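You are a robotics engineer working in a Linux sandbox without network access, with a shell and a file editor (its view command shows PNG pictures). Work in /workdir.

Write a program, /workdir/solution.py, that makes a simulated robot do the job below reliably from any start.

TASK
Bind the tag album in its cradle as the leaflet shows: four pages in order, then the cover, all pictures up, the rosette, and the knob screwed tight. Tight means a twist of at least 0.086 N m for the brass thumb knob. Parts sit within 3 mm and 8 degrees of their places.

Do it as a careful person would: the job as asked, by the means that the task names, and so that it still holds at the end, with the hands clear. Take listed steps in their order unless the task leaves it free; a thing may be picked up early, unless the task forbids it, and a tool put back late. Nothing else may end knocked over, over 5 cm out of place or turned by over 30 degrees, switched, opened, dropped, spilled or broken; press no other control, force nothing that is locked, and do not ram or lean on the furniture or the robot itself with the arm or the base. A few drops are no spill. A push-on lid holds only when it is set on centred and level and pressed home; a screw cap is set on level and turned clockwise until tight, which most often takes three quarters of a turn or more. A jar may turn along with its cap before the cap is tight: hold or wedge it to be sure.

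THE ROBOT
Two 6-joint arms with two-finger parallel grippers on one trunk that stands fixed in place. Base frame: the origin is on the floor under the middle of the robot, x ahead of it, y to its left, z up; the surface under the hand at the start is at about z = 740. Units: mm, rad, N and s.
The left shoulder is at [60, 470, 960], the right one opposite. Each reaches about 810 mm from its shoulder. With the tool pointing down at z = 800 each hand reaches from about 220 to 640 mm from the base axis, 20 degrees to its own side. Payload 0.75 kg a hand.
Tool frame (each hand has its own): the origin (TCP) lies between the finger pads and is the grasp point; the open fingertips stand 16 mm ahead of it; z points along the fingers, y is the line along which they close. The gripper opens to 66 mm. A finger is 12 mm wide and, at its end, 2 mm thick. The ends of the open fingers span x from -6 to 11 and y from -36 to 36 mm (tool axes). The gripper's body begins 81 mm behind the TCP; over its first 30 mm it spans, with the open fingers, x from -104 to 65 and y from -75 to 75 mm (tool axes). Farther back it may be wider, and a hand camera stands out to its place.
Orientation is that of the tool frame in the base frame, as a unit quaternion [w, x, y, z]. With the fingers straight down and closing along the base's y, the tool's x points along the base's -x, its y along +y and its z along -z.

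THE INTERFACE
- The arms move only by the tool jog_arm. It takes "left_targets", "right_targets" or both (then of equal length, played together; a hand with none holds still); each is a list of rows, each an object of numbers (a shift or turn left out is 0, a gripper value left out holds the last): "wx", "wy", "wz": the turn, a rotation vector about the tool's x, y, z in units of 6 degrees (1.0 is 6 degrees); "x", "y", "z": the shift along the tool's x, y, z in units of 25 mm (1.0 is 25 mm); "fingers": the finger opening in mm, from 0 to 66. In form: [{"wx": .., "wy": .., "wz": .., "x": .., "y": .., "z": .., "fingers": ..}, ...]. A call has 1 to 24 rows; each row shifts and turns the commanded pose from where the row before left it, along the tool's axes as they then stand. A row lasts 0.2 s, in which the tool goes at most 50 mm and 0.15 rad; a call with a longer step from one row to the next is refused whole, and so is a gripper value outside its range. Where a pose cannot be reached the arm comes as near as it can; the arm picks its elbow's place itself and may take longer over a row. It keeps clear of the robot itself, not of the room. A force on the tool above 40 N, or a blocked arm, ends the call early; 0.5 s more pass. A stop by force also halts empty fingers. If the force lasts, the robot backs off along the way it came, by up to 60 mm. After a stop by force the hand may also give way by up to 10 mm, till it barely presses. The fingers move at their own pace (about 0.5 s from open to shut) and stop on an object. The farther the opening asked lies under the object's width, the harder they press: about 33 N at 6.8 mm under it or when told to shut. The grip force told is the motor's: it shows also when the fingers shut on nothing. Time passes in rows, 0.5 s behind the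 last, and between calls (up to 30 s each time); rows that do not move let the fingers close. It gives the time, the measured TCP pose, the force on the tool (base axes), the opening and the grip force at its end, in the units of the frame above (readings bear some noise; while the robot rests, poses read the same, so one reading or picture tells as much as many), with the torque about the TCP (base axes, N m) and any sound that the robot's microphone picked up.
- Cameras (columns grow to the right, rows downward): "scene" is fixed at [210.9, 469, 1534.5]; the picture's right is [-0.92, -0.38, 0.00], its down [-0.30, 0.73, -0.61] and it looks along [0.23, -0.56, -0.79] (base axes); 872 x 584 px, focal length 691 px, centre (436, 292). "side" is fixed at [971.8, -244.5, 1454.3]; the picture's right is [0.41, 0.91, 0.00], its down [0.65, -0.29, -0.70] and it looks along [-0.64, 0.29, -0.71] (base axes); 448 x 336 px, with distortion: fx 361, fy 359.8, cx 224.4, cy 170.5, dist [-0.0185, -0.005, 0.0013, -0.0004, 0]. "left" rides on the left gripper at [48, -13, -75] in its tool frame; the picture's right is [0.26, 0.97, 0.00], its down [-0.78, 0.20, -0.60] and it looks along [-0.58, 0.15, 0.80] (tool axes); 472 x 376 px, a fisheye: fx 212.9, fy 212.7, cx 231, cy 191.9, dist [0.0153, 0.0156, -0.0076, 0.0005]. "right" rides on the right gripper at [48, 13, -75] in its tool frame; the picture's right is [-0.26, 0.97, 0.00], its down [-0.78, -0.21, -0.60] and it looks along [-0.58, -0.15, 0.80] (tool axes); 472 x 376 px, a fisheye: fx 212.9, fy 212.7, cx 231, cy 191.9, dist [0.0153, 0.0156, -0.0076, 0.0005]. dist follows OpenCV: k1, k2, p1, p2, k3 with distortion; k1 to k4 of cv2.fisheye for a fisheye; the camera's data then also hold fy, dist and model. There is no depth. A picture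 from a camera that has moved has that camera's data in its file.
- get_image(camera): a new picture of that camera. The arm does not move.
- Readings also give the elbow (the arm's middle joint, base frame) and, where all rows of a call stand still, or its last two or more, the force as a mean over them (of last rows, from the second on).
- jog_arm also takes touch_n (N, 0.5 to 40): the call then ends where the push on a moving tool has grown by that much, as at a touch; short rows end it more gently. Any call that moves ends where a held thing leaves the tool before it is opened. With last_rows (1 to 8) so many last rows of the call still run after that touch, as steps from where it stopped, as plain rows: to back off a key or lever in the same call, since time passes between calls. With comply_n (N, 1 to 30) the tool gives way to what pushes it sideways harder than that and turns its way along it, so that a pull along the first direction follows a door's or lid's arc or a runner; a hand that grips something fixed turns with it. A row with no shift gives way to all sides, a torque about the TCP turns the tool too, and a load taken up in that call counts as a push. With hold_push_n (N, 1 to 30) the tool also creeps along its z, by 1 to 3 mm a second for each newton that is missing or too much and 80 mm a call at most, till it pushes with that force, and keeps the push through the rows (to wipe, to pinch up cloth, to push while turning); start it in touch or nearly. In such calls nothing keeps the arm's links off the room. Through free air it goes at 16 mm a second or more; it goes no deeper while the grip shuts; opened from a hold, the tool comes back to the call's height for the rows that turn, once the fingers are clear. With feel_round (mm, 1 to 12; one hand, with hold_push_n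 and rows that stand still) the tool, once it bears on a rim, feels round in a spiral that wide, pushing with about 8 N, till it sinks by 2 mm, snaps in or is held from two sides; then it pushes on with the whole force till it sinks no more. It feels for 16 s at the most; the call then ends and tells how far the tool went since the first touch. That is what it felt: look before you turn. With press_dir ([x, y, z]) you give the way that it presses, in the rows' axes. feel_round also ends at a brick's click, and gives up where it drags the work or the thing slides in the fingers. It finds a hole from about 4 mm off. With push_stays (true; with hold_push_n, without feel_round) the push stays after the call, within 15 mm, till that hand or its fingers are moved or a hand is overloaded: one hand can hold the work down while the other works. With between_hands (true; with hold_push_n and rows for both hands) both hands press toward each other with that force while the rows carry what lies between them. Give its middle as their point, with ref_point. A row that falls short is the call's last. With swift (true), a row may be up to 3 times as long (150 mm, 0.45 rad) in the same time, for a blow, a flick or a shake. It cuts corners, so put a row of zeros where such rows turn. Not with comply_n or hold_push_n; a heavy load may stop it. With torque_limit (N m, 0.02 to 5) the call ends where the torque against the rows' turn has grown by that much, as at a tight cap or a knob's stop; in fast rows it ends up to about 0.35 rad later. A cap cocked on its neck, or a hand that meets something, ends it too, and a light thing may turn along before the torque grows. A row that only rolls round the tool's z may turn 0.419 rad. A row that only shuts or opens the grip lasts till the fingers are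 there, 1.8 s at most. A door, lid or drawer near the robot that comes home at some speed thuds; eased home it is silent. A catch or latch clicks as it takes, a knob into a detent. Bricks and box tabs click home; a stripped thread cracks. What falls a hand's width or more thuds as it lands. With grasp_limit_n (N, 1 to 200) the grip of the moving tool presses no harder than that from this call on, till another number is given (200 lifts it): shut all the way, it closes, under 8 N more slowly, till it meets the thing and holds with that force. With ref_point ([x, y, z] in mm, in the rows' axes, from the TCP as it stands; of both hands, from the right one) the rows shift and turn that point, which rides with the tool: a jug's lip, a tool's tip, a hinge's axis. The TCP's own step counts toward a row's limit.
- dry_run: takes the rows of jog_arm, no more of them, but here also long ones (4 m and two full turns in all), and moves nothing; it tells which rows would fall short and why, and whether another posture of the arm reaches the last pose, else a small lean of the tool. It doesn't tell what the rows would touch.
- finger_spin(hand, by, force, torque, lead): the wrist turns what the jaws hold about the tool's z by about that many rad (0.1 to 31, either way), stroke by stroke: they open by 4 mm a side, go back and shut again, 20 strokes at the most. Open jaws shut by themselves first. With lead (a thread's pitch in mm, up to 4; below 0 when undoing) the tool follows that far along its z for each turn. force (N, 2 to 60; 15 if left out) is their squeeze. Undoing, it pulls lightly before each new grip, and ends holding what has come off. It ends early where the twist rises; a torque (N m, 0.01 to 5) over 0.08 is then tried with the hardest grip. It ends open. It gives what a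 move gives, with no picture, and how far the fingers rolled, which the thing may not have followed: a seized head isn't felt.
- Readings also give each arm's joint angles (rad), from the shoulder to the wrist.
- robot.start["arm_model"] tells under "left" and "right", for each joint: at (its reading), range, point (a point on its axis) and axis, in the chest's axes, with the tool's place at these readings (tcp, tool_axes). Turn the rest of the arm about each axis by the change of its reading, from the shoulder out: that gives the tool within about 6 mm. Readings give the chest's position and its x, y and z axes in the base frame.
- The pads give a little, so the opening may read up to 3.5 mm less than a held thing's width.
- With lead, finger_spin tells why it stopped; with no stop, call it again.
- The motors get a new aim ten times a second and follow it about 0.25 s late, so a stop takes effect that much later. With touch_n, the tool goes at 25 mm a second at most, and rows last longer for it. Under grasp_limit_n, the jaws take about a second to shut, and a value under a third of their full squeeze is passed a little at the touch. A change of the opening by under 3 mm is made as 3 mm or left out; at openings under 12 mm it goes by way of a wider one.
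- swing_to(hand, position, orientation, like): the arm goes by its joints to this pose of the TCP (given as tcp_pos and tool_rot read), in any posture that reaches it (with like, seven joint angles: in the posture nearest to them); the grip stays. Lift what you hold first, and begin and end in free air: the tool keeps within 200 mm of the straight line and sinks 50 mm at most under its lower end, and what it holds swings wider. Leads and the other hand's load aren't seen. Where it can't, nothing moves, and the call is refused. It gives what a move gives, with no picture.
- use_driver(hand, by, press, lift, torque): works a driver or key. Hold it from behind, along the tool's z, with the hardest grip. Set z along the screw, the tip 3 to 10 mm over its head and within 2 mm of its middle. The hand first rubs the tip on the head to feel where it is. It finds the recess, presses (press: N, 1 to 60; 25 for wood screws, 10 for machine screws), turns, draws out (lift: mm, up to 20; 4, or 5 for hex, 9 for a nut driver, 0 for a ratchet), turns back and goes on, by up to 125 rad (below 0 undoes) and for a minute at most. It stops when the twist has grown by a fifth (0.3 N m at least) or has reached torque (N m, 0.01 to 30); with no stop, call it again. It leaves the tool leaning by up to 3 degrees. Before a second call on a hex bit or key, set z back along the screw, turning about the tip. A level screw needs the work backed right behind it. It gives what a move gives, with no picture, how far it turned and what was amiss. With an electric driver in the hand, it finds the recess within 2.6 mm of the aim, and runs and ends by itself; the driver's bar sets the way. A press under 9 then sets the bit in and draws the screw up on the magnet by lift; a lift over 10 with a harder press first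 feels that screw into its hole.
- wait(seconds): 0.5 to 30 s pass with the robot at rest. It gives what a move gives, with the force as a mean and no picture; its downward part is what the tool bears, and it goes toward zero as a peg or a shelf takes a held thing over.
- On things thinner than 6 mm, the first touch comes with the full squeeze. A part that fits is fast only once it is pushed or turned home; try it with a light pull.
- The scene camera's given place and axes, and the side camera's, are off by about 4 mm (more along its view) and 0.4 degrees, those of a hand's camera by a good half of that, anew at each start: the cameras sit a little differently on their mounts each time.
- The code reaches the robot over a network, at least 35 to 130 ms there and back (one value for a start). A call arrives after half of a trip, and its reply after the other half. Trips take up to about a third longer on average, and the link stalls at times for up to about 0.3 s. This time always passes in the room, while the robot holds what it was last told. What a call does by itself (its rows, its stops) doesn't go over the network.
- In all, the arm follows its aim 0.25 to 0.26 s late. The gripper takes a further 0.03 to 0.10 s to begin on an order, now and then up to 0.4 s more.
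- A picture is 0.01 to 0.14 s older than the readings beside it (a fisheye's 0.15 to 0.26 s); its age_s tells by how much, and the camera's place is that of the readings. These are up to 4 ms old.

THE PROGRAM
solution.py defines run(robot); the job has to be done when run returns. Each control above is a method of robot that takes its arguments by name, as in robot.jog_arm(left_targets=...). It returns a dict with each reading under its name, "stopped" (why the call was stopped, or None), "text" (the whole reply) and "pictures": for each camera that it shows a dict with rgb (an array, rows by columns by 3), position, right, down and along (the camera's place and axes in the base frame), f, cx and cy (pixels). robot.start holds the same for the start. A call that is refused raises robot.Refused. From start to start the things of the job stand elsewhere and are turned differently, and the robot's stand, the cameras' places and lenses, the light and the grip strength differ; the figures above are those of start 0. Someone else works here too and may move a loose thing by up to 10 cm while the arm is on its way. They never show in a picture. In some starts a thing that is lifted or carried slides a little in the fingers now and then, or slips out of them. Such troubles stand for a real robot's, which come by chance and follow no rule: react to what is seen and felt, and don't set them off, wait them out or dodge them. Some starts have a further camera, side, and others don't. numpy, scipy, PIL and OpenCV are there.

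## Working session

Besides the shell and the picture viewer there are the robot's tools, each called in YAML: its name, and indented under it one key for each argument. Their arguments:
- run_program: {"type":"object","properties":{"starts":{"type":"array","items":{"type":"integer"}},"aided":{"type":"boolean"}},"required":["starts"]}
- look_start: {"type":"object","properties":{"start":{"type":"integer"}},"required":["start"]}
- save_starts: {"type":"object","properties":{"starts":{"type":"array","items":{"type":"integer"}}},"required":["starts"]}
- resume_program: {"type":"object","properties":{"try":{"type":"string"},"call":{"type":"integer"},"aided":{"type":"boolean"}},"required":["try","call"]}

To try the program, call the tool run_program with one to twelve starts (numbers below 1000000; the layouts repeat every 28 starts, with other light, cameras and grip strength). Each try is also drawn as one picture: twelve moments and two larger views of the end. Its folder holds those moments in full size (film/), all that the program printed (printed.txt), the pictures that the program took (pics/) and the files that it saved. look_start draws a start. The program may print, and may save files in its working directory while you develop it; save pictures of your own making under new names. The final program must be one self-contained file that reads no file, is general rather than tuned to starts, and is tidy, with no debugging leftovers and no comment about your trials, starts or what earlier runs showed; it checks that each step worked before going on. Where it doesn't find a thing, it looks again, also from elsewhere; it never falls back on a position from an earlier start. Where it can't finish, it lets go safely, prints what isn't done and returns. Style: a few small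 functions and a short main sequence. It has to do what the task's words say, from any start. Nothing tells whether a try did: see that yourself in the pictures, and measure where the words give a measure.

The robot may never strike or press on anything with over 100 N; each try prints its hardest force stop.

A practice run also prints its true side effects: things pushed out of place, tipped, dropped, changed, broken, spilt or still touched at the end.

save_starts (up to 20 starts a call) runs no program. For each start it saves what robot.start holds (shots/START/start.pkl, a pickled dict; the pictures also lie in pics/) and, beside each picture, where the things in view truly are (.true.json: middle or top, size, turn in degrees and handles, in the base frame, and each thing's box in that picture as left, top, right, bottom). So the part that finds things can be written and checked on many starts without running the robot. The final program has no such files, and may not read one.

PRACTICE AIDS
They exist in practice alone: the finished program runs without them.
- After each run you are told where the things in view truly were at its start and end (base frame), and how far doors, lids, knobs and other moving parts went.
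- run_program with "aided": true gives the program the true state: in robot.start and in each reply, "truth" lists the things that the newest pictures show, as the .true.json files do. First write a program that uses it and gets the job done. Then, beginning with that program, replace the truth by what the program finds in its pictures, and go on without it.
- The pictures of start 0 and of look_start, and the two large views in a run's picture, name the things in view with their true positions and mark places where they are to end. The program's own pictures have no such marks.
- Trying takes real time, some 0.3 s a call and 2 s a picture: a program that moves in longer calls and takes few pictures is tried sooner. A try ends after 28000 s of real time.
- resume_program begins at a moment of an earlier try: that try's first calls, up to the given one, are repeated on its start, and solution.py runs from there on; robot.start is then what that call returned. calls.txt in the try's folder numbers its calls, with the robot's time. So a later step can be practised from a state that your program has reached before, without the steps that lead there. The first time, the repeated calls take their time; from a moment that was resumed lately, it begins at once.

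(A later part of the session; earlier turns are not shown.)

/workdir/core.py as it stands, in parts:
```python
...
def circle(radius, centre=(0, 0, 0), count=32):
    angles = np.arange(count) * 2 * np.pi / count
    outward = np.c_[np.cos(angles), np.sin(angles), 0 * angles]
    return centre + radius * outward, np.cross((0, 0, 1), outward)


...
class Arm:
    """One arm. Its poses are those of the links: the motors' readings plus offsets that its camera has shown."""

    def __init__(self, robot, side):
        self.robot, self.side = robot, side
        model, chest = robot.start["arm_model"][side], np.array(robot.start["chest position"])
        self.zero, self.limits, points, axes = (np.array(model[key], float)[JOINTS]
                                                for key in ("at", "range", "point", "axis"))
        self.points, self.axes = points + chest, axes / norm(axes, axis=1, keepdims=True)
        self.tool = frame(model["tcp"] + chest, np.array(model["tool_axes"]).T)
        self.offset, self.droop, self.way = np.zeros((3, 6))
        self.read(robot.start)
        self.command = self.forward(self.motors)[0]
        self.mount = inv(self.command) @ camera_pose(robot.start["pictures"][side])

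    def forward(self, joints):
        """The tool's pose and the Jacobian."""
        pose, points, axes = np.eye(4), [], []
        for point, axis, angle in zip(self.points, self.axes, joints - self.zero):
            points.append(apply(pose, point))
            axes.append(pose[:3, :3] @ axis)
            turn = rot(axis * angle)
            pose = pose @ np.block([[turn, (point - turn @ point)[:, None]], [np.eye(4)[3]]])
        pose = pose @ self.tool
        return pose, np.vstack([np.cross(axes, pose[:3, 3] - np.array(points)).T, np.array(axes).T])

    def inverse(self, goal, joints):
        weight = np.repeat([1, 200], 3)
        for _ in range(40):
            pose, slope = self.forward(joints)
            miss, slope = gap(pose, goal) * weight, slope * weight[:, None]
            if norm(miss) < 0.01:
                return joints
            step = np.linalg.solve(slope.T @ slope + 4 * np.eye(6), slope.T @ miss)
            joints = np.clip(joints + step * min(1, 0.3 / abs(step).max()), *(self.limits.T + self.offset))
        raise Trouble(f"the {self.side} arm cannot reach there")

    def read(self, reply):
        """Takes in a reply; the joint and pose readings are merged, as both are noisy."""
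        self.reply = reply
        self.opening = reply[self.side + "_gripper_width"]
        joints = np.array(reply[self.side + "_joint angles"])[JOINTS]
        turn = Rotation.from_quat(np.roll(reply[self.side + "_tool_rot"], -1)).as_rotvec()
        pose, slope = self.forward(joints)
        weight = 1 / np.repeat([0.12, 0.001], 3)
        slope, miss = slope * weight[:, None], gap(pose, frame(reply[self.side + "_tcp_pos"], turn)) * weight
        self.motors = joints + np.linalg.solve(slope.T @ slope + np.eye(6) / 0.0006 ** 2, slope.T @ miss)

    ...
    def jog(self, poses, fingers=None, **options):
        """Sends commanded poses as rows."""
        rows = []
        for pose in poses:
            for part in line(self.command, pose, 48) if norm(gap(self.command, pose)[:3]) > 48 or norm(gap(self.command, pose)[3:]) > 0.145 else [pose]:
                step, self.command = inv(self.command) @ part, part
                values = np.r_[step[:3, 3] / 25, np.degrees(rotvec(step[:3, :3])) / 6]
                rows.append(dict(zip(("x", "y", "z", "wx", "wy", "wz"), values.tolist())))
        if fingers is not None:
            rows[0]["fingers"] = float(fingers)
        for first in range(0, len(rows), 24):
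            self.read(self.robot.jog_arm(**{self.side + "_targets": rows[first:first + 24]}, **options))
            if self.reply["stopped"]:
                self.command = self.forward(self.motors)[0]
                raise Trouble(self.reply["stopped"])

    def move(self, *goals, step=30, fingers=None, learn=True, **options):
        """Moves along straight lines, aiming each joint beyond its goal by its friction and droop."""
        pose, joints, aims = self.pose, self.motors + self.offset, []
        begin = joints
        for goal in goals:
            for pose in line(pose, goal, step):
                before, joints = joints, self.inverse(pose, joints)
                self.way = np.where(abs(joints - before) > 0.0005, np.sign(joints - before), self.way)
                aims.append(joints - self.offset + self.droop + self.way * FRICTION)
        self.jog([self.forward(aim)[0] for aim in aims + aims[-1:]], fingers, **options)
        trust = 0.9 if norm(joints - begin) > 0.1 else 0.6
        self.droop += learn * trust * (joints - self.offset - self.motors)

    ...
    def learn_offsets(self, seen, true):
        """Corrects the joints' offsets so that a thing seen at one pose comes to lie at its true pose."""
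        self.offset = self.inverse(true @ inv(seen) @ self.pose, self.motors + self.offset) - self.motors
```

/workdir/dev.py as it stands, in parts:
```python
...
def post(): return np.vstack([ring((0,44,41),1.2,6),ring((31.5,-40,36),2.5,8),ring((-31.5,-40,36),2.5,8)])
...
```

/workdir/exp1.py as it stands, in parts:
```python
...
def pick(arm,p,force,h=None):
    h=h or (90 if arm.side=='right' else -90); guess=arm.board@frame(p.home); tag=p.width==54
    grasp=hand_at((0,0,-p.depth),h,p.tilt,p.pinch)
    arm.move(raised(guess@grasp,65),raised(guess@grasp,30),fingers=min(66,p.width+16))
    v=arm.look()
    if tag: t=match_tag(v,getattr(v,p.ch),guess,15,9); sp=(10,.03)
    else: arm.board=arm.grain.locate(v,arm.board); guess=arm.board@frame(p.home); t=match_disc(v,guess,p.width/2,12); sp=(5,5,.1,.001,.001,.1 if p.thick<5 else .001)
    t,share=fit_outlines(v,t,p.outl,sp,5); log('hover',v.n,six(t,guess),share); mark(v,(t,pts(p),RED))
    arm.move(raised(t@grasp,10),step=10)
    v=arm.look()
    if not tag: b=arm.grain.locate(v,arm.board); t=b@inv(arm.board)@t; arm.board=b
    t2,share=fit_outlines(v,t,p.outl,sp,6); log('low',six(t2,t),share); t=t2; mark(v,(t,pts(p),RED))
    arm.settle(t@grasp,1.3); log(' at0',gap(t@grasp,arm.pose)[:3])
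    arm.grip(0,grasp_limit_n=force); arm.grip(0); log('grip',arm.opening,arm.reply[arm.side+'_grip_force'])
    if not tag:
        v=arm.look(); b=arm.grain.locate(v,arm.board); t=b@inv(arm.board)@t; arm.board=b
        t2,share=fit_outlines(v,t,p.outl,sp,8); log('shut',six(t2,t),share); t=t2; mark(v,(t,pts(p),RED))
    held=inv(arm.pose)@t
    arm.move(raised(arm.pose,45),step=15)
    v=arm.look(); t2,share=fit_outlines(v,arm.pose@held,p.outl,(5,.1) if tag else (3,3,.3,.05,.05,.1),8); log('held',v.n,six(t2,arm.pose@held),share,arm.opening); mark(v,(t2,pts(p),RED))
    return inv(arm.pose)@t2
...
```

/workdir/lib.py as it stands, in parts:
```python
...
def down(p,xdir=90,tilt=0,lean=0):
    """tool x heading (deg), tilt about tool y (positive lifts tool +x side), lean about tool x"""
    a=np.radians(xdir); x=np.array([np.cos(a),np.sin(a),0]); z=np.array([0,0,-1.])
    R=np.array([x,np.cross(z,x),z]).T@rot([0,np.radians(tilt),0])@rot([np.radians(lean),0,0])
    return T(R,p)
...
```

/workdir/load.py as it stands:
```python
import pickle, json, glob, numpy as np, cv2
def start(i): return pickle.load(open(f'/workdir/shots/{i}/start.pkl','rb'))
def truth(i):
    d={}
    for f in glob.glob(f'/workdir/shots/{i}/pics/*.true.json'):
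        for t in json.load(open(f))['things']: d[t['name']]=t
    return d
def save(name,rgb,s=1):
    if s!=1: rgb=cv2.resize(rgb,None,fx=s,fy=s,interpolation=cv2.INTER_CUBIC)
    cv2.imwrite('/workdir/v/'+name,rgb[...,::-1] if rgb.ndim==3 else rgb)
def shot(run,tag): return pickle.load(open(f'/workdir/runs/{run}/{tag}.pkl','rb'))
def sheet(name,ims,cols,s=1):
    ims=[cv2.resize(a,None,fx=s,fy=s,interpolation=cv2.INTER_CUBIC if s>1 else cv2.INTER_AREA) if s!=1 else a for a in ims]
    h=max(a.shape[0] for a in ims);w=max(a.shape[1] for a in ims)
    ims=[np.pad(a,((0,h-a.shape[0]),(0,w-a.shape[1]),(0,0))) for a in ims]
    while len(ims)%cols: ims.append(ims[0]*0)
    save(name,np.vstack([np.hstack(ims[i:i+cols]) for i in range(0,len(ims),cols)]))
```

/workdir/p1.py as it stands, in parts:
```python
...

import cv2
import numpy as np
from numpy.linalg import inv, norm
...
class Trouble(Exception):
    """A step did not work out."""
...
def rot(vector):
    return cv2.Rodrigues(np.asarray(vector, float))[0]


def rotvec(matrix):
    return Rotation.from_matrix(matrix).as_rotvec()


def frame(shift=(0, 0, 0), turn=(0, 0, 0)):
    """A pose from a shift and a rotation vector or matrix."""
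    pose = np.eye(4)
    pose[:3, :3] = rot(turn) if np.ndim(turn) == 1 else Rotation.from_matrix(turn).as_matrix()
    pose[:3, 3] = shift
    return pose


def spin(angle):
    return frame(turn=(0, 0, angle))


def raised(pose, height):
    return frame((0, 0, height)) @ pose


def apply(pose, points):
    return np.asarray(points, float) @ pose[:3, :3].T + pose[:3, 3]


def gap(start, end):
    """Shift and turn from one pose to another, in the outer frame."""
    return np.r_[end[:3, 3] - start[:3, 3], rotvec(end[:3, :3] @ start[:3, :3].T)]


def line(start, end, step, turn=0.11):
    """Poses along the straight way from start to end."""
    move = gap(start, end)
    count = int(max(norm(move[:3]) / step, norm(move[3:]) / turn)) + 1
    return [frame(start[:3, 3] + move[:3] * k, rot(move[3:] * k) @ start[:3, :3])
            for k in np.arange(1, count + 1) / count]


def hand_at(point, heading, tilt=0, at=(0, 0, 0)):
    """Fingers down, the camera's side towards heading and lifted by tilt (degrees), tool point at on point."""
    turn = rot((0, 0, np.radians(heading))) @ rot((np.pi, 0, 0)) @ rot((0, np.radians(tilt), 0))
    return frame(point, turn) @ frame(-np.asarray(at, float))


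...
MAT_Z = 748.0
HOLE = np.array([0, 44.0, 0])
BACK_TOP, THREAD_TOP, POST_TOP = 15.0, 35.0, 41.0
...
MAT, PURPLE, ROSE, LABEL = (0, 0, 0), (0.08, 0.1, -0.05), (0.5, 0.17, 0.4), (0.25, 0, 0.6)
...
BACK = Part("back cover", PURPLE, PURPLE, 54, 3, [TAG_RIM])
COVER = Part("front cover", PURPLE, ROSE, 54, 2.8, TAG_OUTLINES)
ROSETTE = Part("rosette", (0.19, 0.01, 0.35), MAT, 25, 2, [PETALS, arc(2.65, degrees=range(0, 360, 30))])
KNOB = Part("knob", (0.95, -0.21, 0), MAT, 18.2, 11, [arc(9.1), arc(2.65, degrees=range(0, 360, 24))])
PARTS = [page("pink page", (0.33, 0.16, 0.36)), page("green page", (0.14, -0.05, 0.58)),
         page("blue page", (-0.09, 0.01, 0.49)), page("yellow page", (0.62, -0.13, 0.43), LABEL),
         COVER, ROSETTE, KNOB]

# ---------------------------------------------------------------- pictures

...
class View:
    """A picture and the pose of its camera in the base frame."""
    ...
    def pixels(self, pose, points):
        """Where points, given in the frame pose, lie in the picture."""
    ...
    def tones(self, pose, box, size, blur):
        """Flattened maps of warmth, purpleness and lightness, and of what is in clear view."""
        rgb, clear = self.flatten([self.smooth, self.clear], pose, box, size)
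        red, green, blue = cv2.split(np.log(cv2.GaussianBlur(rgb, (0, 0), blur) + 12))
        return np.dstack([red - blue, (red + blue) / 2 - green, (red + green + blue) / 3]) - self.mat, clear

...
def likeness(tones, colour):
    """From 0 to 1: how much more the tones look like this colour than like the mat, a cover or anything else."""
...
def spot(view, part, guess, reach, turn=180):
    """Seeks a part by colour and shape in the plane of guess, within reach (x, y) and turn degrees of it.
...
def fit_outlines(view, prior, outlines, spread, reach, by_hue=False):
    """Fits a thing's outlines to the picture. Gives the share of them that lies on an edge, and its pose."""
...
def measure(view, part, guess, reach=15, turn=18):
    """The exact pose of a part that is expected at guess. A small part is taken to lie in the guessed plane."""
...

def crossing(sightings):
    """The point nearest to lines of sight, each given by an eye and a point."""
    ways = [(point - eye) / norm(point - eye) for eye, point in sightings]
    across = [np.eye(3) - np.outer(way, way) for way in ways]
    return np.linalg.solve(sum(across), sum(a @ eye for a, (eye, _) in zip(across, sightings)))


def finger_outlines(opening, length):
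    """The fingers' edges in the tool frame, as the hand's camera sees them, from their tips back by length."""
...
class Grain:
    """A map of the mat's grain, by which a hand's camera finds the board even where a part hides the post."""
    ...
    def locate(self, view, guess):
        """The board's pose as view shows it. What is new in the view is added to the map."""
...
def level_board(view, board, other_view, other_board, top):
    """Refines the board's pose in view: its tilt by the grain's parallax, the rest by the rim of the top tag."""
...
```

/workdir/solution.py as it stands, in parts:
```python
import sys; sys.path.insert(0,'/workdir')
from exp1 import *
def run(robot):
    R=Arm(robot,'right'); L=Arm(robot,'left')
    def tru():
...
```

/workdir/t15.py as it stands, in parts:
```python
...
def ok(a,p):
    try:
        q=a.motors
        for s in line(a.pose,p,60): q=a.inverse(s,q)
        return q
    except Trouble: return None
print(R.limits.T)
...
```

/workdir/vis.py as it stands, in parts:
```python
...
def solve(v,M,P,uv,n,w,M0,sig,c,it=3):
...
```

```bash
cd /workdir; cat > p2.py <<'E'


# ---------------------------------------------------------------- arms

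JOINTS = [0, 1, 3, 4, 5, 6]
FRICTION = np.array([2.3, 16, 5, 3, 4.5, 3]) / 1000
PINCH, TIP = (3, 0, 11), (-1.3, 0, 16)


class Arm:
    """One arm. Its poses are those of the links: the motors' readings plus offsets that its camera has shown."""

    def __init__(self, robot, side):
        self.robot, self.side, self.sign = robot, side, 1 if side == "left" else -1
        self.heading = -90 * self.sign
        model, chest = robot.start["arm_model"][side], np.array(robot.start["chest position"])
        self.zero, self.limits, points, axes = (np.array(model[key], float)[JOINTS]
                                                for key in ("at", "range", "point", "axis"))
        self.points, self.axes = points + chest, axes / norm(axes, axis=1, keepdims=True)
        self.tool = frame(model["tcp"] + chest, np.array(model["tool_axes"]).T)
        self.offset, self.droop, self.way = np.zeros((3, 6))
        self.board = self.grain = self.source = None
        self.read(robot.start)
        self.command = self.pose
        view = View(robot.start["pictures"][side])
        share, tool = fit_outlines(view, self.pose, finger_outlines(self.opening, 22), (3, 0.001), 14, True)
        log(side, 'mount', share, six(tool, self.pose))  #D
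        self.mount = inv(tool if share > 0.5 else self.pose) @ view.pose

    def forward(self, joints):
        """The tool's pose and the Jacobian."""
        pose, points, axes = np.eye(4), [], []
        for point, axis, angle in zip(self.points, self.axes, joints - self.zero):
            points.append(apply(pose, point))
            axes.append(pose[:3, :3] @ axis)
            turn = rot(axis * angle)
            pose = pose @ np.block([[turn, (point - turn @ point)[:, None]], [np.eye(4)[3]]])
        pose = pose @ self.tool
        return pose, np.vstack([np.cross(axes, pose[:3, 3] - np.array(points)).T, np.array(axes).T])

    def inverse(self, goal, joints):
        weight = np.repeat([1, 200], 3)
        for _ in range(40):
            pose, slope = self.forward(joints)
            miss, slope = gap(pose, goal) * weight, slope * weight[:, None]
            if norm(miss) < 0.01:
                return joints
            step = np.linalg.solve(slope.T @ slope + 4 * np.eye(6), slope.T @ miss)
            joints = np.clip(joints + step * min(1, 0.3 / abs(step).max()), *(self.limits.T + self.offset))
        raise Trouble(f"the {self.side} arm cannot reach there")

    def reaches(self, *goals):
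        """Whether the hand can go through these poses without stretching the elbow out."""
        pose, joints = self.pose, self.motors + self.offset
        try:
            for goal in goals:
                for pose in line(pose, goal, 100, 0.5):
                    joints = self.inverse(pose, joints)
                if joints[2] < 0.45:
                    return False
        except Trouble:
            return False
        return True

    def read(self, reply):
        """Takes in a reply; the joint and pose readings are merged, as both are noisy."""
        self.opening = reply[self.side + "_gripper_width"]
        joints = np.array(reply[self.side + "_joint angles"])[JOINTS]
        turn = Rotation.from_quat(np.roll(reply[self.side + "_tool_rot"], -1)).as_rotvec()
        pose, slope = self.forward(joints)
        weight = 1 / np.repeat([0.12, 0.001], 3)
        slope, miss = slope * weight[:, None], gap(pose, frame(reply[self.side + "_tcp_pos"], turn)) * weight
        self.motors = joints + np.linalg.solve(slope.T @ slope + np.eye(6) / 0.0006 ** 2, slope.T @ miss)
        self.reply = reply  #D

    @property
    def pose(self):
        return self.forward(self.motors + self.offset)[0]

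    def jog(self, poses, fingers=None, **options):
        """Sends commanded poses as rows. Gives True if a torque limit among the options ended them."""
        steps, last = [], self.command
        for pose in poses:
            for part in line(last, pose, 48, 0.145):
                steps.append(inv(last) @ part)
                last = part
        rows = [dict(zip(("x", "y", "z", "wx", "wy", "wz"),
                         np.r_[step[:3, 3] / 25, np.degrees(rotvec(step[:3, :3])) / 6].tolist())) for step in steps]
        if fingers is not None:
            rows[0]["fingers"] = float(fingers)
        for first in range(0, len(rows), 24):
            try:
                reply = self.robot.jog_arm(**{self.side + "_targets": rows[first:first + 24]}, **options)
            except self.robot.Refused as refusal:
                raise Trouble(refusal) from refusal
            self.read(reply)
            if reply["stopped"]:
                self.command = self.forward(self.motors)[0]
                if "torque grew" in reply["stopped"]:
                    return True
                raise Trouble(reply["stopped"])
            self.command = np.linalg.multi_dot([self.command, *steps[first:first + 24]])
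        return False

    def move(self, *goals, step=30, fingers=None, soft=False):
        """Moves along straight lines, aiming each joint beyond its goal by its friction and droop.

        The droop is learnt from each miss; in a soft move, which may end on something, not from a miss in height.
        """
        pose, joints, aims = self.pose, self.motors + self.offset, []
        begin = joints
        for goal in goals:
            for pose in line(pose, goal, step):
                before, joints = joints, self.inverse(pose, joints)
                self.way = np.where(abs(joints - before) > 0.0005, np.sign(joints - before), self.way)
                aims.append(joints - self.offset + self.droop + self.way * FRICTION)
        self.jog([self.forward(aim)[0] for aim in aims + aims[-1:]], fingers)
        if soft:
            joints = self.inverse(raised(pose, gap(pose, self.pose)[2]), joints)
        self.droop += (0.9 if norm(joints - begin) > 0.1 else 0.6) * (joints - self.offset - self.motors)

    def travel(self, goal, fingers=None):
        """Goes to goal by a way that is clear of everything on the board."""
        ends = [raised(pose, max(0, MAT_Z + 72 - pose[2, 3])) for pose in (self.pose, goal)]
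        self.move(*ends, goal, fingers=fingers)

    def sink(self, goal, step):
        """Lowers the hand onto goal, step by step, until it is there or bears on something."""
        aim = left = gap(goal, self.pose)[2]
        trace = []  #D
        while left > 1 and left - aim < 6:
            aim -= min(step, left)
            self.move(raised(goal, aim), step=4, soft=True)
            left = gap(goal, self.pose)[2]
            trace.append(gap(goal, self.pose)[:3])  #D
        log('    sink', *trace, 'aim', aim)  #D

    def at_ease(self):
        """The commanded pose under which the hand stays where it is and presses on nothing."""
        return self.forward(self.motors + self.droop + 0.25 * self.way * FRICTION)[0]

    def shut(self, force):
        self.jog([self.command] * 7, 0, grasp_limit_n=force)

    def let_go(self, opening):
        """Opens the fingers and lifts them clear."""
        self.jog([self.at_ease()] * 4, opening)
        self.source = None
        self.move(raised(self.pose, 40), step=12)

    def park(self):
        goal = hand_at((330, 390 * self.sign, MAT_Z + 250), 1.25 * self.heading, 10)
        if norm(gap(self.pose, goal)[:3]) > 40:
            self.travel(goal, 66)

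    def look(self):
        self.jog([self.command])
        picture = self.robot.get_image(camera=self.side)["pictures"][self.side]
        fingers = [apply(self.pose, points) for points, _ in finger_outlines(self.opening, 80)]
        return View(picture, self.pose @ self.mount, fingers)

    def look_at_board(self):
        view = self.look()
        self.board = self.grain.locate(view, self.board)
        return view

    def learn_offsets(self, seen, true):
        """Corrects the joints' offsets so that a thing seen at one pose comes to lie at its true pose."""
        self.offset = self.inverse(true @ inv(seen) @ self.pose, self.motors + self.offset) - self.motors


# ---------------------------------------------------------------- the steps

WORK_PLACE = frame((435, 30, MAT_Z))
TILT, SLIDE_TILT = 20, 35


def seat_of(part):
    """The pose of a part in the bound album, in the board's frame."""
    below = PARTS[:PARTS.index(part) + 1] if part in PARTS else []
    return frame(HOLE * (not part.is_tag) + (0, 0, BACK_TOP + sum(each.thickness for each in below)))


def find(robot, arms, part, board, first=0):
    """The rough pose of a part on or by the board: from the fixed cameras, else from the hands' above it."""
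    sources = [(camera, None) for camera in ("scene", "side") if camera in robot.start["pictures"]]
    sources += [(arm, y) for y in (40, 170) for arm in arms]
    reach, turn = ((120, 160), 18) if part is BACK else ((180, 340), 180)
    found = []
    for source, y in sources[first:] + sources[:first]:
        if y is None:
            view = View(robot.get_image(camera=source)["pictures"][source])
        else:
            source.travel(hand_at((board[0, 3] - 50, board[1, 3] + y * source.sign, MAT_Z + 190),
                                  source.heading, 30), 66)
            view = source.look()
            source.park()
        found.append(spot(view, part, board @ frame((0 if part is BACK else -50, 0, 12)), reach, turn))
        log('  find', part.name, getattr(source, 'side', source), found[-1][0], six(found[-1][1], board))  #D
        if found[-1][0] > 0.6:
            break
    score, pose = max(found, key=lambda each: each[0])
    if score < 0.42:
        raise Trouble(f"the {part.name} is nowhere to be seen")
    return pose


def calibrate(arm, board, tilt):
    """Teaches an arm its joints' offsets and the mat's grain from two looks at the back cover."""
    def look_from(point, reach):
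        arm.travel(board @ hand_at(point, arm.heading, tilt), 66)
        view = arm.look()
        _, rough = spot(view, BACK, board @ seat_of(BACK), reach, 15)
        return view, measure(view, BACK, rough) @ inv(seat_of(BACK))

    far_view, far_board = look_from((0, 22 * arm.sign, 105), 55)
    arm.learn_offsets(far_board, board)
    view, seen = look_from((0, 0, 65), 20)
    seen = level_board(view, seen, far_view, far_board, BACK_TOP)
    arm.learn_offsets(seen, board)
    arm.board, arm.grain = board, Grain(view, seen)
    log(arm.side, 'offsets', arm.offset * 1000, 'last', six(seen, board))  #D


def slide_board(arm, goal):
    """Slides the board to goal, holding what lies in the cradle by its long edges and pressing it down."""
    hold = hand_at((0, -5, BACK_TOP - 1.5), arm.heading, SLIDE_TILT, PINCH)
    arm.travel(raised(arm.board @ hold, 50), 66)
    arm.look_at_board()
    arm.move(raised(arm.board @ hold, 20), step=12)
    arm.look_at_board()
    arm.sink(arm.board @ hold, 10)
    arm.shut(20)
    try:
        if abs(arm.opening - BACK.width) > 4:
            raise Trouble("the fingers missed the album")
        for _ in range(9):
            hold = inv(arm.board) @ arm.pose
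            arm.move(raised(line(arm.board, goal, 45)[0] @ hold, -7), step=5, soft=True)
            arm.board = arm.pose @ inv(hold)
            arm.look_at_board()
            log('  slid', six(arm.board, goal), 'hand', six(inv(arm.board) @ arm.pose, hold), arm.reply[arm.side + '_force'], arm.opening); tru(arm.robot, 'board', 'back')  #D
            if norm(gap(arm.board, goal)[:2]) < 1.5:
                break
    finally:
        arm.let_go(66)


def grasps(arm, part, pose, view):
    """Ways to take a part lying at pose, best first, as pairs of the part's pose and the hand's."""
    turns = [0] if part.is_tag else [0, 45, -45, 90, -90] if part is ROSETTE else [0, 30, -30, 60, -60, 90, -90]
    options = []
    for tilt in (TILT, 5):
        for turn in turns:
            turned = pose @ spin(np.radians(turn))
            grasp = hand_at((0, 0, -min(part.thickness / 2, 2.5)), arm.heading, tilt, PINCH)
            crowding = 0
            for side in (-1, 1) if not part.is_tag else ():
                finger = turned @ frame((side * (part.width / 2 + 11), 0, 0))
                crowding += 1 - likeness(view.tones(finger, (-6, 7, -8, 9), 1, 1)[0] * (1, 1, 0.3), MAT).mean()
            options.append((max(crowding, 0.3) + abs(turn) / 900 + (tilt != TILT) * 0.15, turned, grasp))
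    log('    crowding', np.array([o[0] * 10 for o in options]))  #D
    return [option[1:] for option in sorted(options, key=lambda option: option[0])]


def sight(arm, part, guess, reach):
    """A look at a small part, with guess in the board's frame: the view, and the line of sight in that frame."""
    view = arm.look_at_board()
    pose = measure(view, part, spot(view, part, arm.board @ guess, reach)[1])
    return view, inv(arm.board) @ pose, view.eye(arm.board)


def examine(arm, part, rough):
    """Looks at a part from close above. Gives its pose and the last view."""
    def look_from(shift):
        goals = [hand_at(rough[:3, 3] + shift, arm.heading, tilt) for tilt in (TILT, SLIDE_TILT)]
        arm.travel(goals[0] if arm.reaches(goals[0]) else goals[1], 66)

    if part.is_tag:
        look_from((0, 0, 70))
        view = arm.look()
        return measure(view, part, spot(view, part, frame(rough[:3, 3]), 45)[1]), view
    look_from((20, 0, 75))
    _, far, far_eye = sight(arm, part, frame(apply(inv(arm.board), rough[:3, 3])), 40)
    rough = arm.board @ far
    look_from((-15, 0, 50))
    view, near, eye = sight(arm, part, far, 12)
    point = crossing([(far_eye, far[:3, 3]), (eye, near[:3, 3])])
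    log('    crossing', point)  #D
    return arm.board @ frame(point, rotvec(near[:3, :3]) * (0, 0, 1)), view


def pick(arm, part, pose, grasp):
    """Takes a part and lifts it. Gives its pose in the hand."""
    opening = min(66, part.width + 16)
    arm.travel(raised(pose @ grasp, 30), opening)
    arm.move(raised(pose @ grasp, 11), step=10)
    if part.is_tag:
        pose = measure(arm.look(), part, pose)
    else:
        pose = inv(arm.board) @ pose
        pose = measure(arm.look_at_board(), part, arm.board @ pose, 8)
    floor = min(0, apply(inv(arm.board), pose[:3, 3])[2] - part.thickness)
    depth = floor - apply(inv(arm.board) @ pose @ grasp, TIP)[2]
    goal = raised(pose @ grasp, max(0, depth - 2.5))
    arm.sink(goal, 11)
    arm.move(goal, soft=True)
    log('    at', gap(goal, arm.pose)[:3], 'depth', depth)  #D
    arm.shut(18)
    log('    grip', arm.opening, arm.reply[arm.side + '_grip_force'], gap(goal, arm.pose)[:3])  #D
    if abs(arm.opening - part.width) > 4:
        raise Trouble(f"the fingers missed the {part.name}")
    held, arm.source = inv(arm.pose) @ pose, arm.pose
    arm.move(raised(arm.pose, 45), step=15)
    return inv(arm.pose) @ measure(arm.look(), part, arm.pose @ held)


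def thread(arm, part, held):
    """Lowers a held part over the post and lets it go just above its seat."""
    def goal(height):
        mouth = frame(HOLE + (0, 0, height), (-0.052 * part.is_tag, 0, 0))
        return arm.board @ mouth @ frame(-part.mouth) @ inv(held)

    def check():
        nonlocal held
        pose = measure(arm.look_at_board(), part, arm.pose @ held, 8)
        held = inv(arm.pose) @ pose
        log('    mouth', apply(inv(arm.board) @ pose, part.mouth) - HOLE, six(pose, arm.board)[3:])  #D
        return apply(inv(arm.board) @ pose, part.mouth) - HOLE

    arm.travel(goal(POST_TOP + 18))
    for _ in range(4):
        check()
        arm.move(goal(POST_TOP + 9), step=8)
        arm.move(goal(POST_TOP + 5), step=8)
        check()
        arm.sink(goal(THREAD_TOP), 2)
        mouth = check()
        if mouth[2] < POST_TOP - 2.5 and norm(mouth[:2]) < 2:
            break
        arm.move(raised(arm.pose, 16), step=8)
    else:
        raise Trouble(f"the {part.name} does not go over the post")
    if part is not KNOB:
        arm.sink(goal(seat_of(part)[2, 3] - part.thickness + (3.5 if part.is_tag else 5)), 5)
    arm.let_go(part.width + 10)


def press_home(arm, part):
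    """Checks that a tag lies flat on the stack; while its hole hangs on the post, it is pressed down beside it."""
    seat = seat_of(part)
    for presses in range(4):
        view = arm.look_at_board()
        off = inv(arm.board @ seat) @ measure(view, part, arm.board @ seat, 6, 6)
        hole = apply(off, HOLE) - HOLE
        log('  seated', six(off), 'hole', hole); tru(arm.robot, part.name)  #D
        if norm(hole[:2]) > 3 or hole[2] + seat[2, 3] > POST_TOP:
            break
        if off[2, 3] < 1 and (presses or part is not COVER):
            return
        tips = arm.board @ seat @ hand_at((0, 21, 0), arm.heading, TILT, TIP)
        arm.move(raised(tips, 16), fingers=24)
        arm.move(raised(tips, 8), step=8)
        for x, y in (0, 0), (2, 0), (0, 2), (-2, 0), (0, -2):
            arm.move(frame((x, y, -5)) @ tips, step=4, soft=True)
        log('    pressed', gap(tips, arm.pose)[:3], arm.reply[arm.side + '_force'])  #D
        arm.move(raised(arm.pose, 15), step=8)
        arm.move(arm.board @ seat @ hand_at((0, 0, 45), arm.heading, TILT, PINCH), fingers=66)
    raise Trouble(f"the {part.name} does not lie flat on the post")


def on_post(arm, part):
    """Checks that a small part sits on the post. Gives how far above its seat it is."""
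    off = inv(arm.board @ seat_of(part)) @ examine(arm, part, arm.board @ raised(seat_of(part), 2))[0]
    log('  on post', six(off)); tru(arm.robot, part.name)  #D
    if norm(off[:2, 3]) > 2.5 or off[2, 3] > 8.5:
        raise Trouble(f"the {part.name} is not on the post")
    return off[2, 3]


def put_back(arm):
    """Sets down what the hand holds where it came from, or else lets go and lifts the hand clear."""
    if arm.source is not None and arm.opening > 10:
        arm.travel(raised(arm.source, 15))
        arm.sink(arm.source, 5)
    if arm.pose[2, 3] < MAT_Z + 65 or arm.source is not None:
        arm.let_go(min(66, arm.opening + 12))


def add(robot, arms, part, attempt):
    """Finds a part, takes it with an arm that reaches both it and the post, and puts it on the post."""
    rough = find(robot, arms, part, arms[0].board, attempt)
    places = rough[:2, 3], (arms[0].board @ seat_of(part))[:2, 3]
    for arm in sorted(arms, key=lambda arm: max(norm(place - arm.points[0, :2]) for place in places)):
        for other in arms:
            if other is not arm:
                other.park()
        pose, view = examine(arm, part, rough)
        for turned, grasp in grasps(arm, part, pose, view):
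            take, give = turned @ grasp, arm.board @ seat_of(part) @ grasp
            if arm.reaches(raised(take, 45), take, raised(give, 45), give):
                thread(arm, part, pick(arm, part, turned, grasp))
                return press_home(arm, part) if part.is_tag else on_post(arm, part)
    raise Trouble(f"no hand reaches the {part.name}")


def screw(arm):
    """Turns the knob down, stroke by stroke and under a light push, until a fresh grip meets a firm twist."""
    def axis(height):
        return arm.board @ hand_at(HOLE + (0, 0, height), 240, 0, (1.5, 0, 16))

    def arrive():
        arm.travel(axis(54), 30)
        arm.look_at_board()
        for height in (46, 39):
            arm.move(axis(height), step=8)
        arm.sink(axis(33.5), 3)
        arm.jog([arm.at_ease()])
        log('  arrived', gap(axis(0), arm.pose)[:3])  #D

    def stroke(push, speed, torque):
        start = arm.command
        arm.shut(200 if speed < 0.05 else 24)
        if abs(arm.opening - KNOB.width) > 3:
            raise Trouble("the fingers missed the knob")
        arm.jog([raised(start, -push)])
        stopped = arm.jog([raised(start, -push) @ spin(speed * row) for row in range(1, 24)], torque_limit=torque)
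        turned = start @ spin(rotvec((inv(start) @ arm.command)[:3, :3])[2])
        log('  stroke', speed, torque, stopped, 'turn', rotvec((inv(start) @ arm.command)[:3, :3])[2], apply(inv(arm.board) @ arm.pose, (0, 0, 16)) - HOLE, arm.opening, arm.reply['left_grip_force']); tru(arm.robot, 'knob', 'rosette', 'back')  #D
        arm.jog([turned] * 4, 28)
        arm.jog(line(turned, start, 48, 0.14))
        return stopped

    for count in range(30):
        off = gap(axis(34.5), arm.pose)
        if not count or norm(off[:2]) > 2.5 or abs(off[2]) > 3:
            arrive()
        else:
            arm.jog([frame(-0.5 * off[:3]) @ arm.command])
        if stroke(7, 0.13, 0.04):
            stroke(2, 0.008, 0.16)
            if stroke(2, 0.008, 0.105):
                return arm.let_go(30)
    raise Trouble("the knob does not get tight")


def persist(step, arms, tries=5):
    """Does a step, and again after trouble, with the hands emptied and lifted clear."""
    for attempt in range(tries):
        try:
            return step(attempt)
        except Trouble as trouble:
            print("Trouble:", trouble)
            log('TROUBLE', trouble)  #D
            for arm in arms:
                put_back(arm)
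            if attempt == tries - 1:
                raise


def run(robot):
    arms = left, right = Arm(robot, "left"), Arm(robot, "right")
    home = find(robot, arms, BACK, frame((490, -40, MAT_Z))) @ frame((0, 0, -12))
    for arm in arms:
        arm.park()
    slider, board = left if home[1, 3] > 10 else right, home
    if norm(gap(home, WORK_PLACE)[:2]) > 25:
        calibrate(slider, home, SLIDE_TILT)
        far_offset = slider.offset
        slide_board(slider, WORK_PLACE)
        slider.park()
        board = find(robot, arms, BACK, WORK_PLACE) @ frame((0, 0, -12))
    for arm in arms:
        calibrate(arm, board, TILT)
        arm.park()
    for part in PARTS:
        log('=====', part.name, robot.start and left.reply['time_s']); checkpoint(robot, part.name, arms=arms, home=home)  #D
        persist(lambda attempt: add(robot, arms, part, attempt), arms)
    checkpoint(robot, 'screw', arms=arms, home=home)  #D
    right.park()
    screw(left)
    on_post(left, KNOB)
    left.park()
    if board is not home:
        slider.offset = far_offset
        slider.board = WORK_PLACE
        slide_board(slider, home)
        slider.park()
E
cat > dbg.py <<'E'
import pickle, numpy as np, cv2
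from numpy.linalg import inv
np.set_printoptions(precision=1,suppress=True,linewidth=250)
LOG=None; N=[0]; CALLS=[0]; S={}
def log(*a):
    global LOG
    if S.get('quiet'): return
    if LOG is None: LOG=open(S.get('log','log.txt'),'w')
    print(*[f'{x:.2f}' if isinstance(x,(float,np.floating)) else x for x in a],file=LOG,flush=True)
def six(p,ref=None):
    from scipy.spatial.transform import Rotation
    p=p if ref is None else inv(ref)@p; return np.r_[p[:3,3],np.degrees(Rotation.from_matrix(p[:3,:3]).as_rotvec())]
def mark(v,pose,part):
    if not hasattr(v,'n'): return
    if not hasattr(v,'im'):
        v.im=cv2.resize(v.lens['rgb'],None,fx=3,fy=3,interpolation=cv2.INTER_CUBIC)
    for p in v.pixels(pose,np.vstack([o[0] for o in part.outlines])): cv2.circle(v.im,tuple(np.int32((p+.5)*3*4)),5,(255,0,0),-1,shift=2)
    cv2.imwrite(f'm{v.n:03d}.jpg',v.im[...,::-1])
def tru(robot,*names):
    if 'truth' not in robot.start: return
    r=robot.get_image(camera='scene'); log('        T',*[(t['name'][6:15],t['centre'],t['yaw'],t['tilt']) for t in r['truth'] if any(n.split()[0] in t['name'] for n in names)])
def checkpoint(robot,name,**k):
    d={n:([{a:b for a,b in x.__dict__.items() if a not in('robot','reply')} for x in v] if n=='arms' else v) for n,v in k.items()}
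    for a in d['arms']:
        if a.get('grain') is not None: a['grain']=dict(a['grain'].__dict__)
    pickle.dump(d,open(f'cp_{name.split()[0]}.pkl','wb')); log('checkpoint',name,'call',CALLS[0])
def instrument(g):
    Arm=g['Arm']; look=Arm.look
    def look2(s):
        v=look(s); N[0]+=1; v.n=N[0]
        pickle.dump(dict(pic=v.lens,pose=v.pose,tool=s.pose,opening=s.opening,side=s.side,board=s.board),open(f'v{v.n:03d}.pkl','wb')); return v
    Arm.look=look2
class Counting:
    def __init__(s,r): s._r=r
    def __getattr__(s,n):
        f=getattr(s._r,n)
        if n in('jog_arm','get_image','wait'):
            def g(*a,**k):
                CALLS[0]+=1; r=f(*a,**k)
                if r.get('stopped') and 'torque grew' not in r['stopped']: log('!! STOP',r['stopped'][:120])
                for l in r['text'].split('\n'):
                    if any(w in l for w in('sound','heard','thud','crack','click')): log('!! SOUND',l[:120])
                return r
            return g
        return f
def restore(g,robot,run,name):
    d=pickle.load(open(f'/workdir/runs/{run}/cp_{name}.pkl','rb')); arms=[]
    for x in d['arms']:
        a=g['Arm'].__new__(g['Arm']); a.__dict__.update(x); a.robot=robot; a.reply=robot.start
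        if x.get('grain') is not None: a.grain=g['Grain'].__new__(g['Grain']); a.grain.__dict__.update(x['grain'])
        arms.append(a)
    d['arms']=arms; return d
E
cat > build.py <<'E'
import sys,re
s=open('p1.py').read()+open('p2.py').read()
if sys.argv[1:2]==['final']:
    s=''.join(l for l in s.splitlines(True) if not l.rstrip().endswith('#D'))
    open('solution.py','w').write(s)
else:
    s=s.replace("import cv2\n","import sys; sys.path.insert(0,'/workdir')\nfrom dbg import log,six,mark,tru,checkpoint,instrument,Counting,restore\nimport cv2\n",1)
    open('sol.py','w').write(s)
    s+="\ninstrument(globals())\n"
    if len(sys.argv)>1: s+=open(sys.argv[1]).read()
    s+="\n_run=run\ndef run(robot): _run(Counting(robot))\n"
    open('solution.py','w').write(s)
E
python3 build.py; cat > t20.py <<'E'
import dbg; dbg.S['log']='/dev/stdout'
from sol import *
from load import start
class Rb: pass
for i in range(20):
    r=Rb(); r.start=start(i); Arm(r,'left'); Arm(r,'right')
E
python3 t20.py | paste - - | cut -c1-150
```

```text
left mount 0.80 [-0.5  1.1 -1.   0.   0.  -0. ]	right mount 0.86 [ 4.8 -0.5  2.   0.   0.  -0. ]
left mount 0.80 [-3.   3.3  4.8 -0.   0.   0. ]	right mount 0.80 [ 3.6 -1.6  0.4  0.   0.  -0. ]
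left mount 0.79 [ 1.9  0.4 -0.9 -0.   0.   0. ]	right mount 0.83 [ 0.9 -1.9 -2.3  0.   0.  -0. ]
left mount 0.74 [-0.3 -0.9  2.7  0.   0.   0. ]	right mount 0.87 [ 0.5 -1.8  1.6  0.   0.  -0. ]
left mount 0.83 [-1.8 -4.1  4.6  0.   0.   0. ]	right mount 0.82 [-0.6 -1.3  1.6  0.   0.  -0. ]
left mount 0.91 [ 1.7 -1.1  3.   0.   0.   0. ]	right mount 0.82 [-1.5 -1.3  2.5  0.   0.  -0. ]
left mount 0.78 [ 0.6 -2.2 -4.8 -0.   0.   0. ]	right mount 0.80 [ 3.4  0.6  0.2 -0.   0.   0. ]
left mount 0.86 [ 0.7  0.9  1.1 -0.   0.   0. ]	right mount 0.84 [-2.9 -1.2  1.9 -0.   0.   0. ]
left mount 0.79 [ 0.5 -1.8  1.5 -0.   0.   0. ]	right mount 0.78 [-1.3 -0.5  1.5  0.   0.  -0. ]
left mount 0.87 [-2.4  0.2  5.8 -0.   0.   0. ]	right mount 0.82 [ 0.3  3.1 -0.5  0.   0.  -0. ]
left mount 0.86 [ 0.4  2.6  3.2 -0.   0.   0. ]	right mount 0.79 [ 1.2 -1.4  2.1 -0.   0.   0. ]
left mount 0.80 [-0.3 -2.8  2.2 -0.   0.   0. ]	right mount 0.79 [ 5.1 -0.7  2.8  0.   0.  -0. ]
left mount 0.85 [ 1.3  1.1  1.6 -0.   0.   0. ]	right mount 0.83 [-0.8 -0.1  1.6  0.   0.  -0. ]
left mount 0.76 [-4.5 -1.1  0.3 -0.   0.   0. ]	right mount 0.80 [ 0.5  0.3 -1.3  0.   0.  -0. ]
left mount 0.83 [-2.1 -0.5  3.2  0.   0.   0. ]	right mount 0.80 [-1.8 -0.6  2.1  0.   0.  -0. ]
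left mount 0.84 [-2.5  0.2  2.8 -0.   0.   0. ]	right mount 0.88 [-2.1  0.7  4.5  0.   0.  -0. ]
left mount 0.79 [-1.2 -1.2  3.7 -0.   0.   0. ]	right mount 0.82 [-1.2 -1.  -0.2  0.   0.  -0. ]
left mount 0.78 [ 1.1  0.6  2.3 -0.   0.   0. ]	right mount 0.82 [ 0.6  2.2 -1.1  0.   0.  -0. ]
left mount 0.88 [-0.6  0.8  3.  -0.   0.   0. ]	right mount 0.80 [-1.3 -3.1  0.3  0.   0.  -0. ]
left mount 0.85 [ 1.3  0.1  2.  -0.   0.   0. ]	right mount 0.82 [-0.5  1.8  1.9  0.   0.  -0. ]
```

run_program:
  starts: [5,11]
  aided: true

```text
start 5: the program crashed; ended at 669 s after 578 calls; force stops 0; side effects: none; picture: runs/017_start5/film.png
truly, at the start (base frame, mm): pink tag page middle [439.0, -305.0, 759.0], turned -90.0 degrees; green tag page middle [614.0, 75.0, 759.0], turned -90.0 degrees; blue tag page middle [574.0, -305.0, 759.0], turned -90.0 degrees; yellow tag page middle [414.0, 75.0, 759.0], turned -90.0 degrees; album front cover middle [514.0, 75.0, 759.0], turned -90.0 degrees; rosette washer middle [444.0, -175.0, 759.0], turned -90.0 degrees; brass thumb knob middle [454.0, -126.0, 753.0], turned 38.0 degrees; album project board middle [514.0, -115.0, 762.0], turned -90.0 degrees; album back cover middle [544.0, -115.0, 774.0], turned -90.0 degrees
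truly, at the end (base frame, mm): pink tag page middle [436.0, 29.0, 766.0], turned -88.0 degrees; green tag page middle [494.0, 209.0, 759.0], turned -84.0 degrees; blue tag page middle [471.0, -168.0, 759.0], turned -89.0 degrees; yellow tag page middle [306.0, 208.0, 759.0], turned -90.0 degrees; album front cover middle [407.0, 211.0, 759.0], turned -89.0 degrees; rosette washer middle [340.0, -42.0, 759.0], turned -89.0 degrees; brass thumb knob middle [348.0, 8.0, 753.0], turned 39.0 degrees; album back cover middle [436.0, 29.0, 776.0], turned -88.0 degrees; album project board middle [406.0, 21.0, 762.0], turned -89.0 degrees
Trouble: the green page does not go over the post
Trouble: the green page does not go over the post
Trouble: the green page does not go over the post
Trouble: the green page does not go over the post
Trouble: the green page does not go over the post
Traceback (most recent call last):
  File "solution.py", line 900, in run
    def run(robot): _run(Counting(robot))
                    ~~~~^^^^^^^^^^^^^^^^^
  File "solution.py", line 885, in run
    persist(lambda attempt: add(robot, arms, part, attempt), arms)
    ~~~~~~~^^^^^^^^^^^^^^^^^^^^^^^^^^^^^^^^^^^^^^^^^^^^^^^^^^^^^^^
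  File "solution.py", line 858, in persist
    return step(attempt)
  File "solution.py", line 885, in <lambda>
    persist(lambda attempt: add(robot, arms, part, attempt), arms)
                            ~~~^^^^^^^^^^^^^^^^^^^^^^^^^^^^
  File "solution.py", line 809, in add
    thread(arm, part, pick(arm, part, turned, grasp))
    ~~~~~~^^^^^^^^^^^^^^^^^^^^^^^^^^^^^^^^^^^^^^^^^^^
  File "solution.py", line 750, in thread
    raise Trouble(f"the {part.name} does not go over the post")
<run_path>.Trouble: the green page does not go over the post

start 11: the program crashed; ended at 29 s after 19 calls; force stops 0; side effects: none; picture: runs/017_start11/film.png
truly, at the start (base frame, mm): pink tag page middle [439.0, -155.0, 759.0], turned -90.0 degrees; green tag page middle [614.0, 225.0, 759.0], turned -90.0 degrees; blue tag page middle [574.0, -155.0, 759.0], turned -90.0 degrees; yellow tag page middle [414.0, 225.0, 759.0], turned -90.0 degrees; album front cover middle [514.0, 225.0, 759.0], turned -90.0 degrees; rosette washer middle [444.0, -25.0, 759.0], turned -90.0 degrees; brass thumb knob middle [457.0, 42.0, 753.0], turned -164.0 degrees; album project board middle [514.0, 35.0, 762.0], turned -90.0 degrees; album back cover middle [544.0, 35.0, 774.0], turned -90.0 degrees
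truly, at the end (base frame, mm): pink tag page middle [439.0, -155.0, 759.0], turned -90.0 degrees; green tag page middle [614.0, 225.0, 759.0], turned -90.0 degrees; blue tag page middle [574.0, -155.0, 759.0], turned -90.0 degrees; yellow tag page middle [414.0, 225.0, 759.0], turned -90.0 degrees; album front cover middle [514.0, 225.0, 759.0], turned -90.0 degrees; rosette washer middle [444.0, -25.0, 759.0], turned -90.0 degrees; brass thumb knob middle [457.0, 42.0, 753.0], turned -164.0 degrees; album back cover middle [544.0, 35.0, 774.0], turned -90.0 degrees; album project board middle [514.0, 35.0, 762.0], turned -90.0 degrees; album leaflet middle [819.0, 100.0, 873.0], turned -87.0 degrees
Traceback (most recent call last):
  File "solution.py", line 900, in run
    def run(robot): _run(Counting(robot))
                    ~~~~^^^^^^^^^^^^^^^^^
  File "solution.py", line 877, in run
    slide_board(slider, WORK_PLACE)
    ~~~~~~~~~~~^^^^^^^^^^^^^^^^^^^^
  File "solution.py", line 643, in slide_board
    raise Trouble("the fingers missed the album")
<run_path>.Trouble: the fingers missed the album
```

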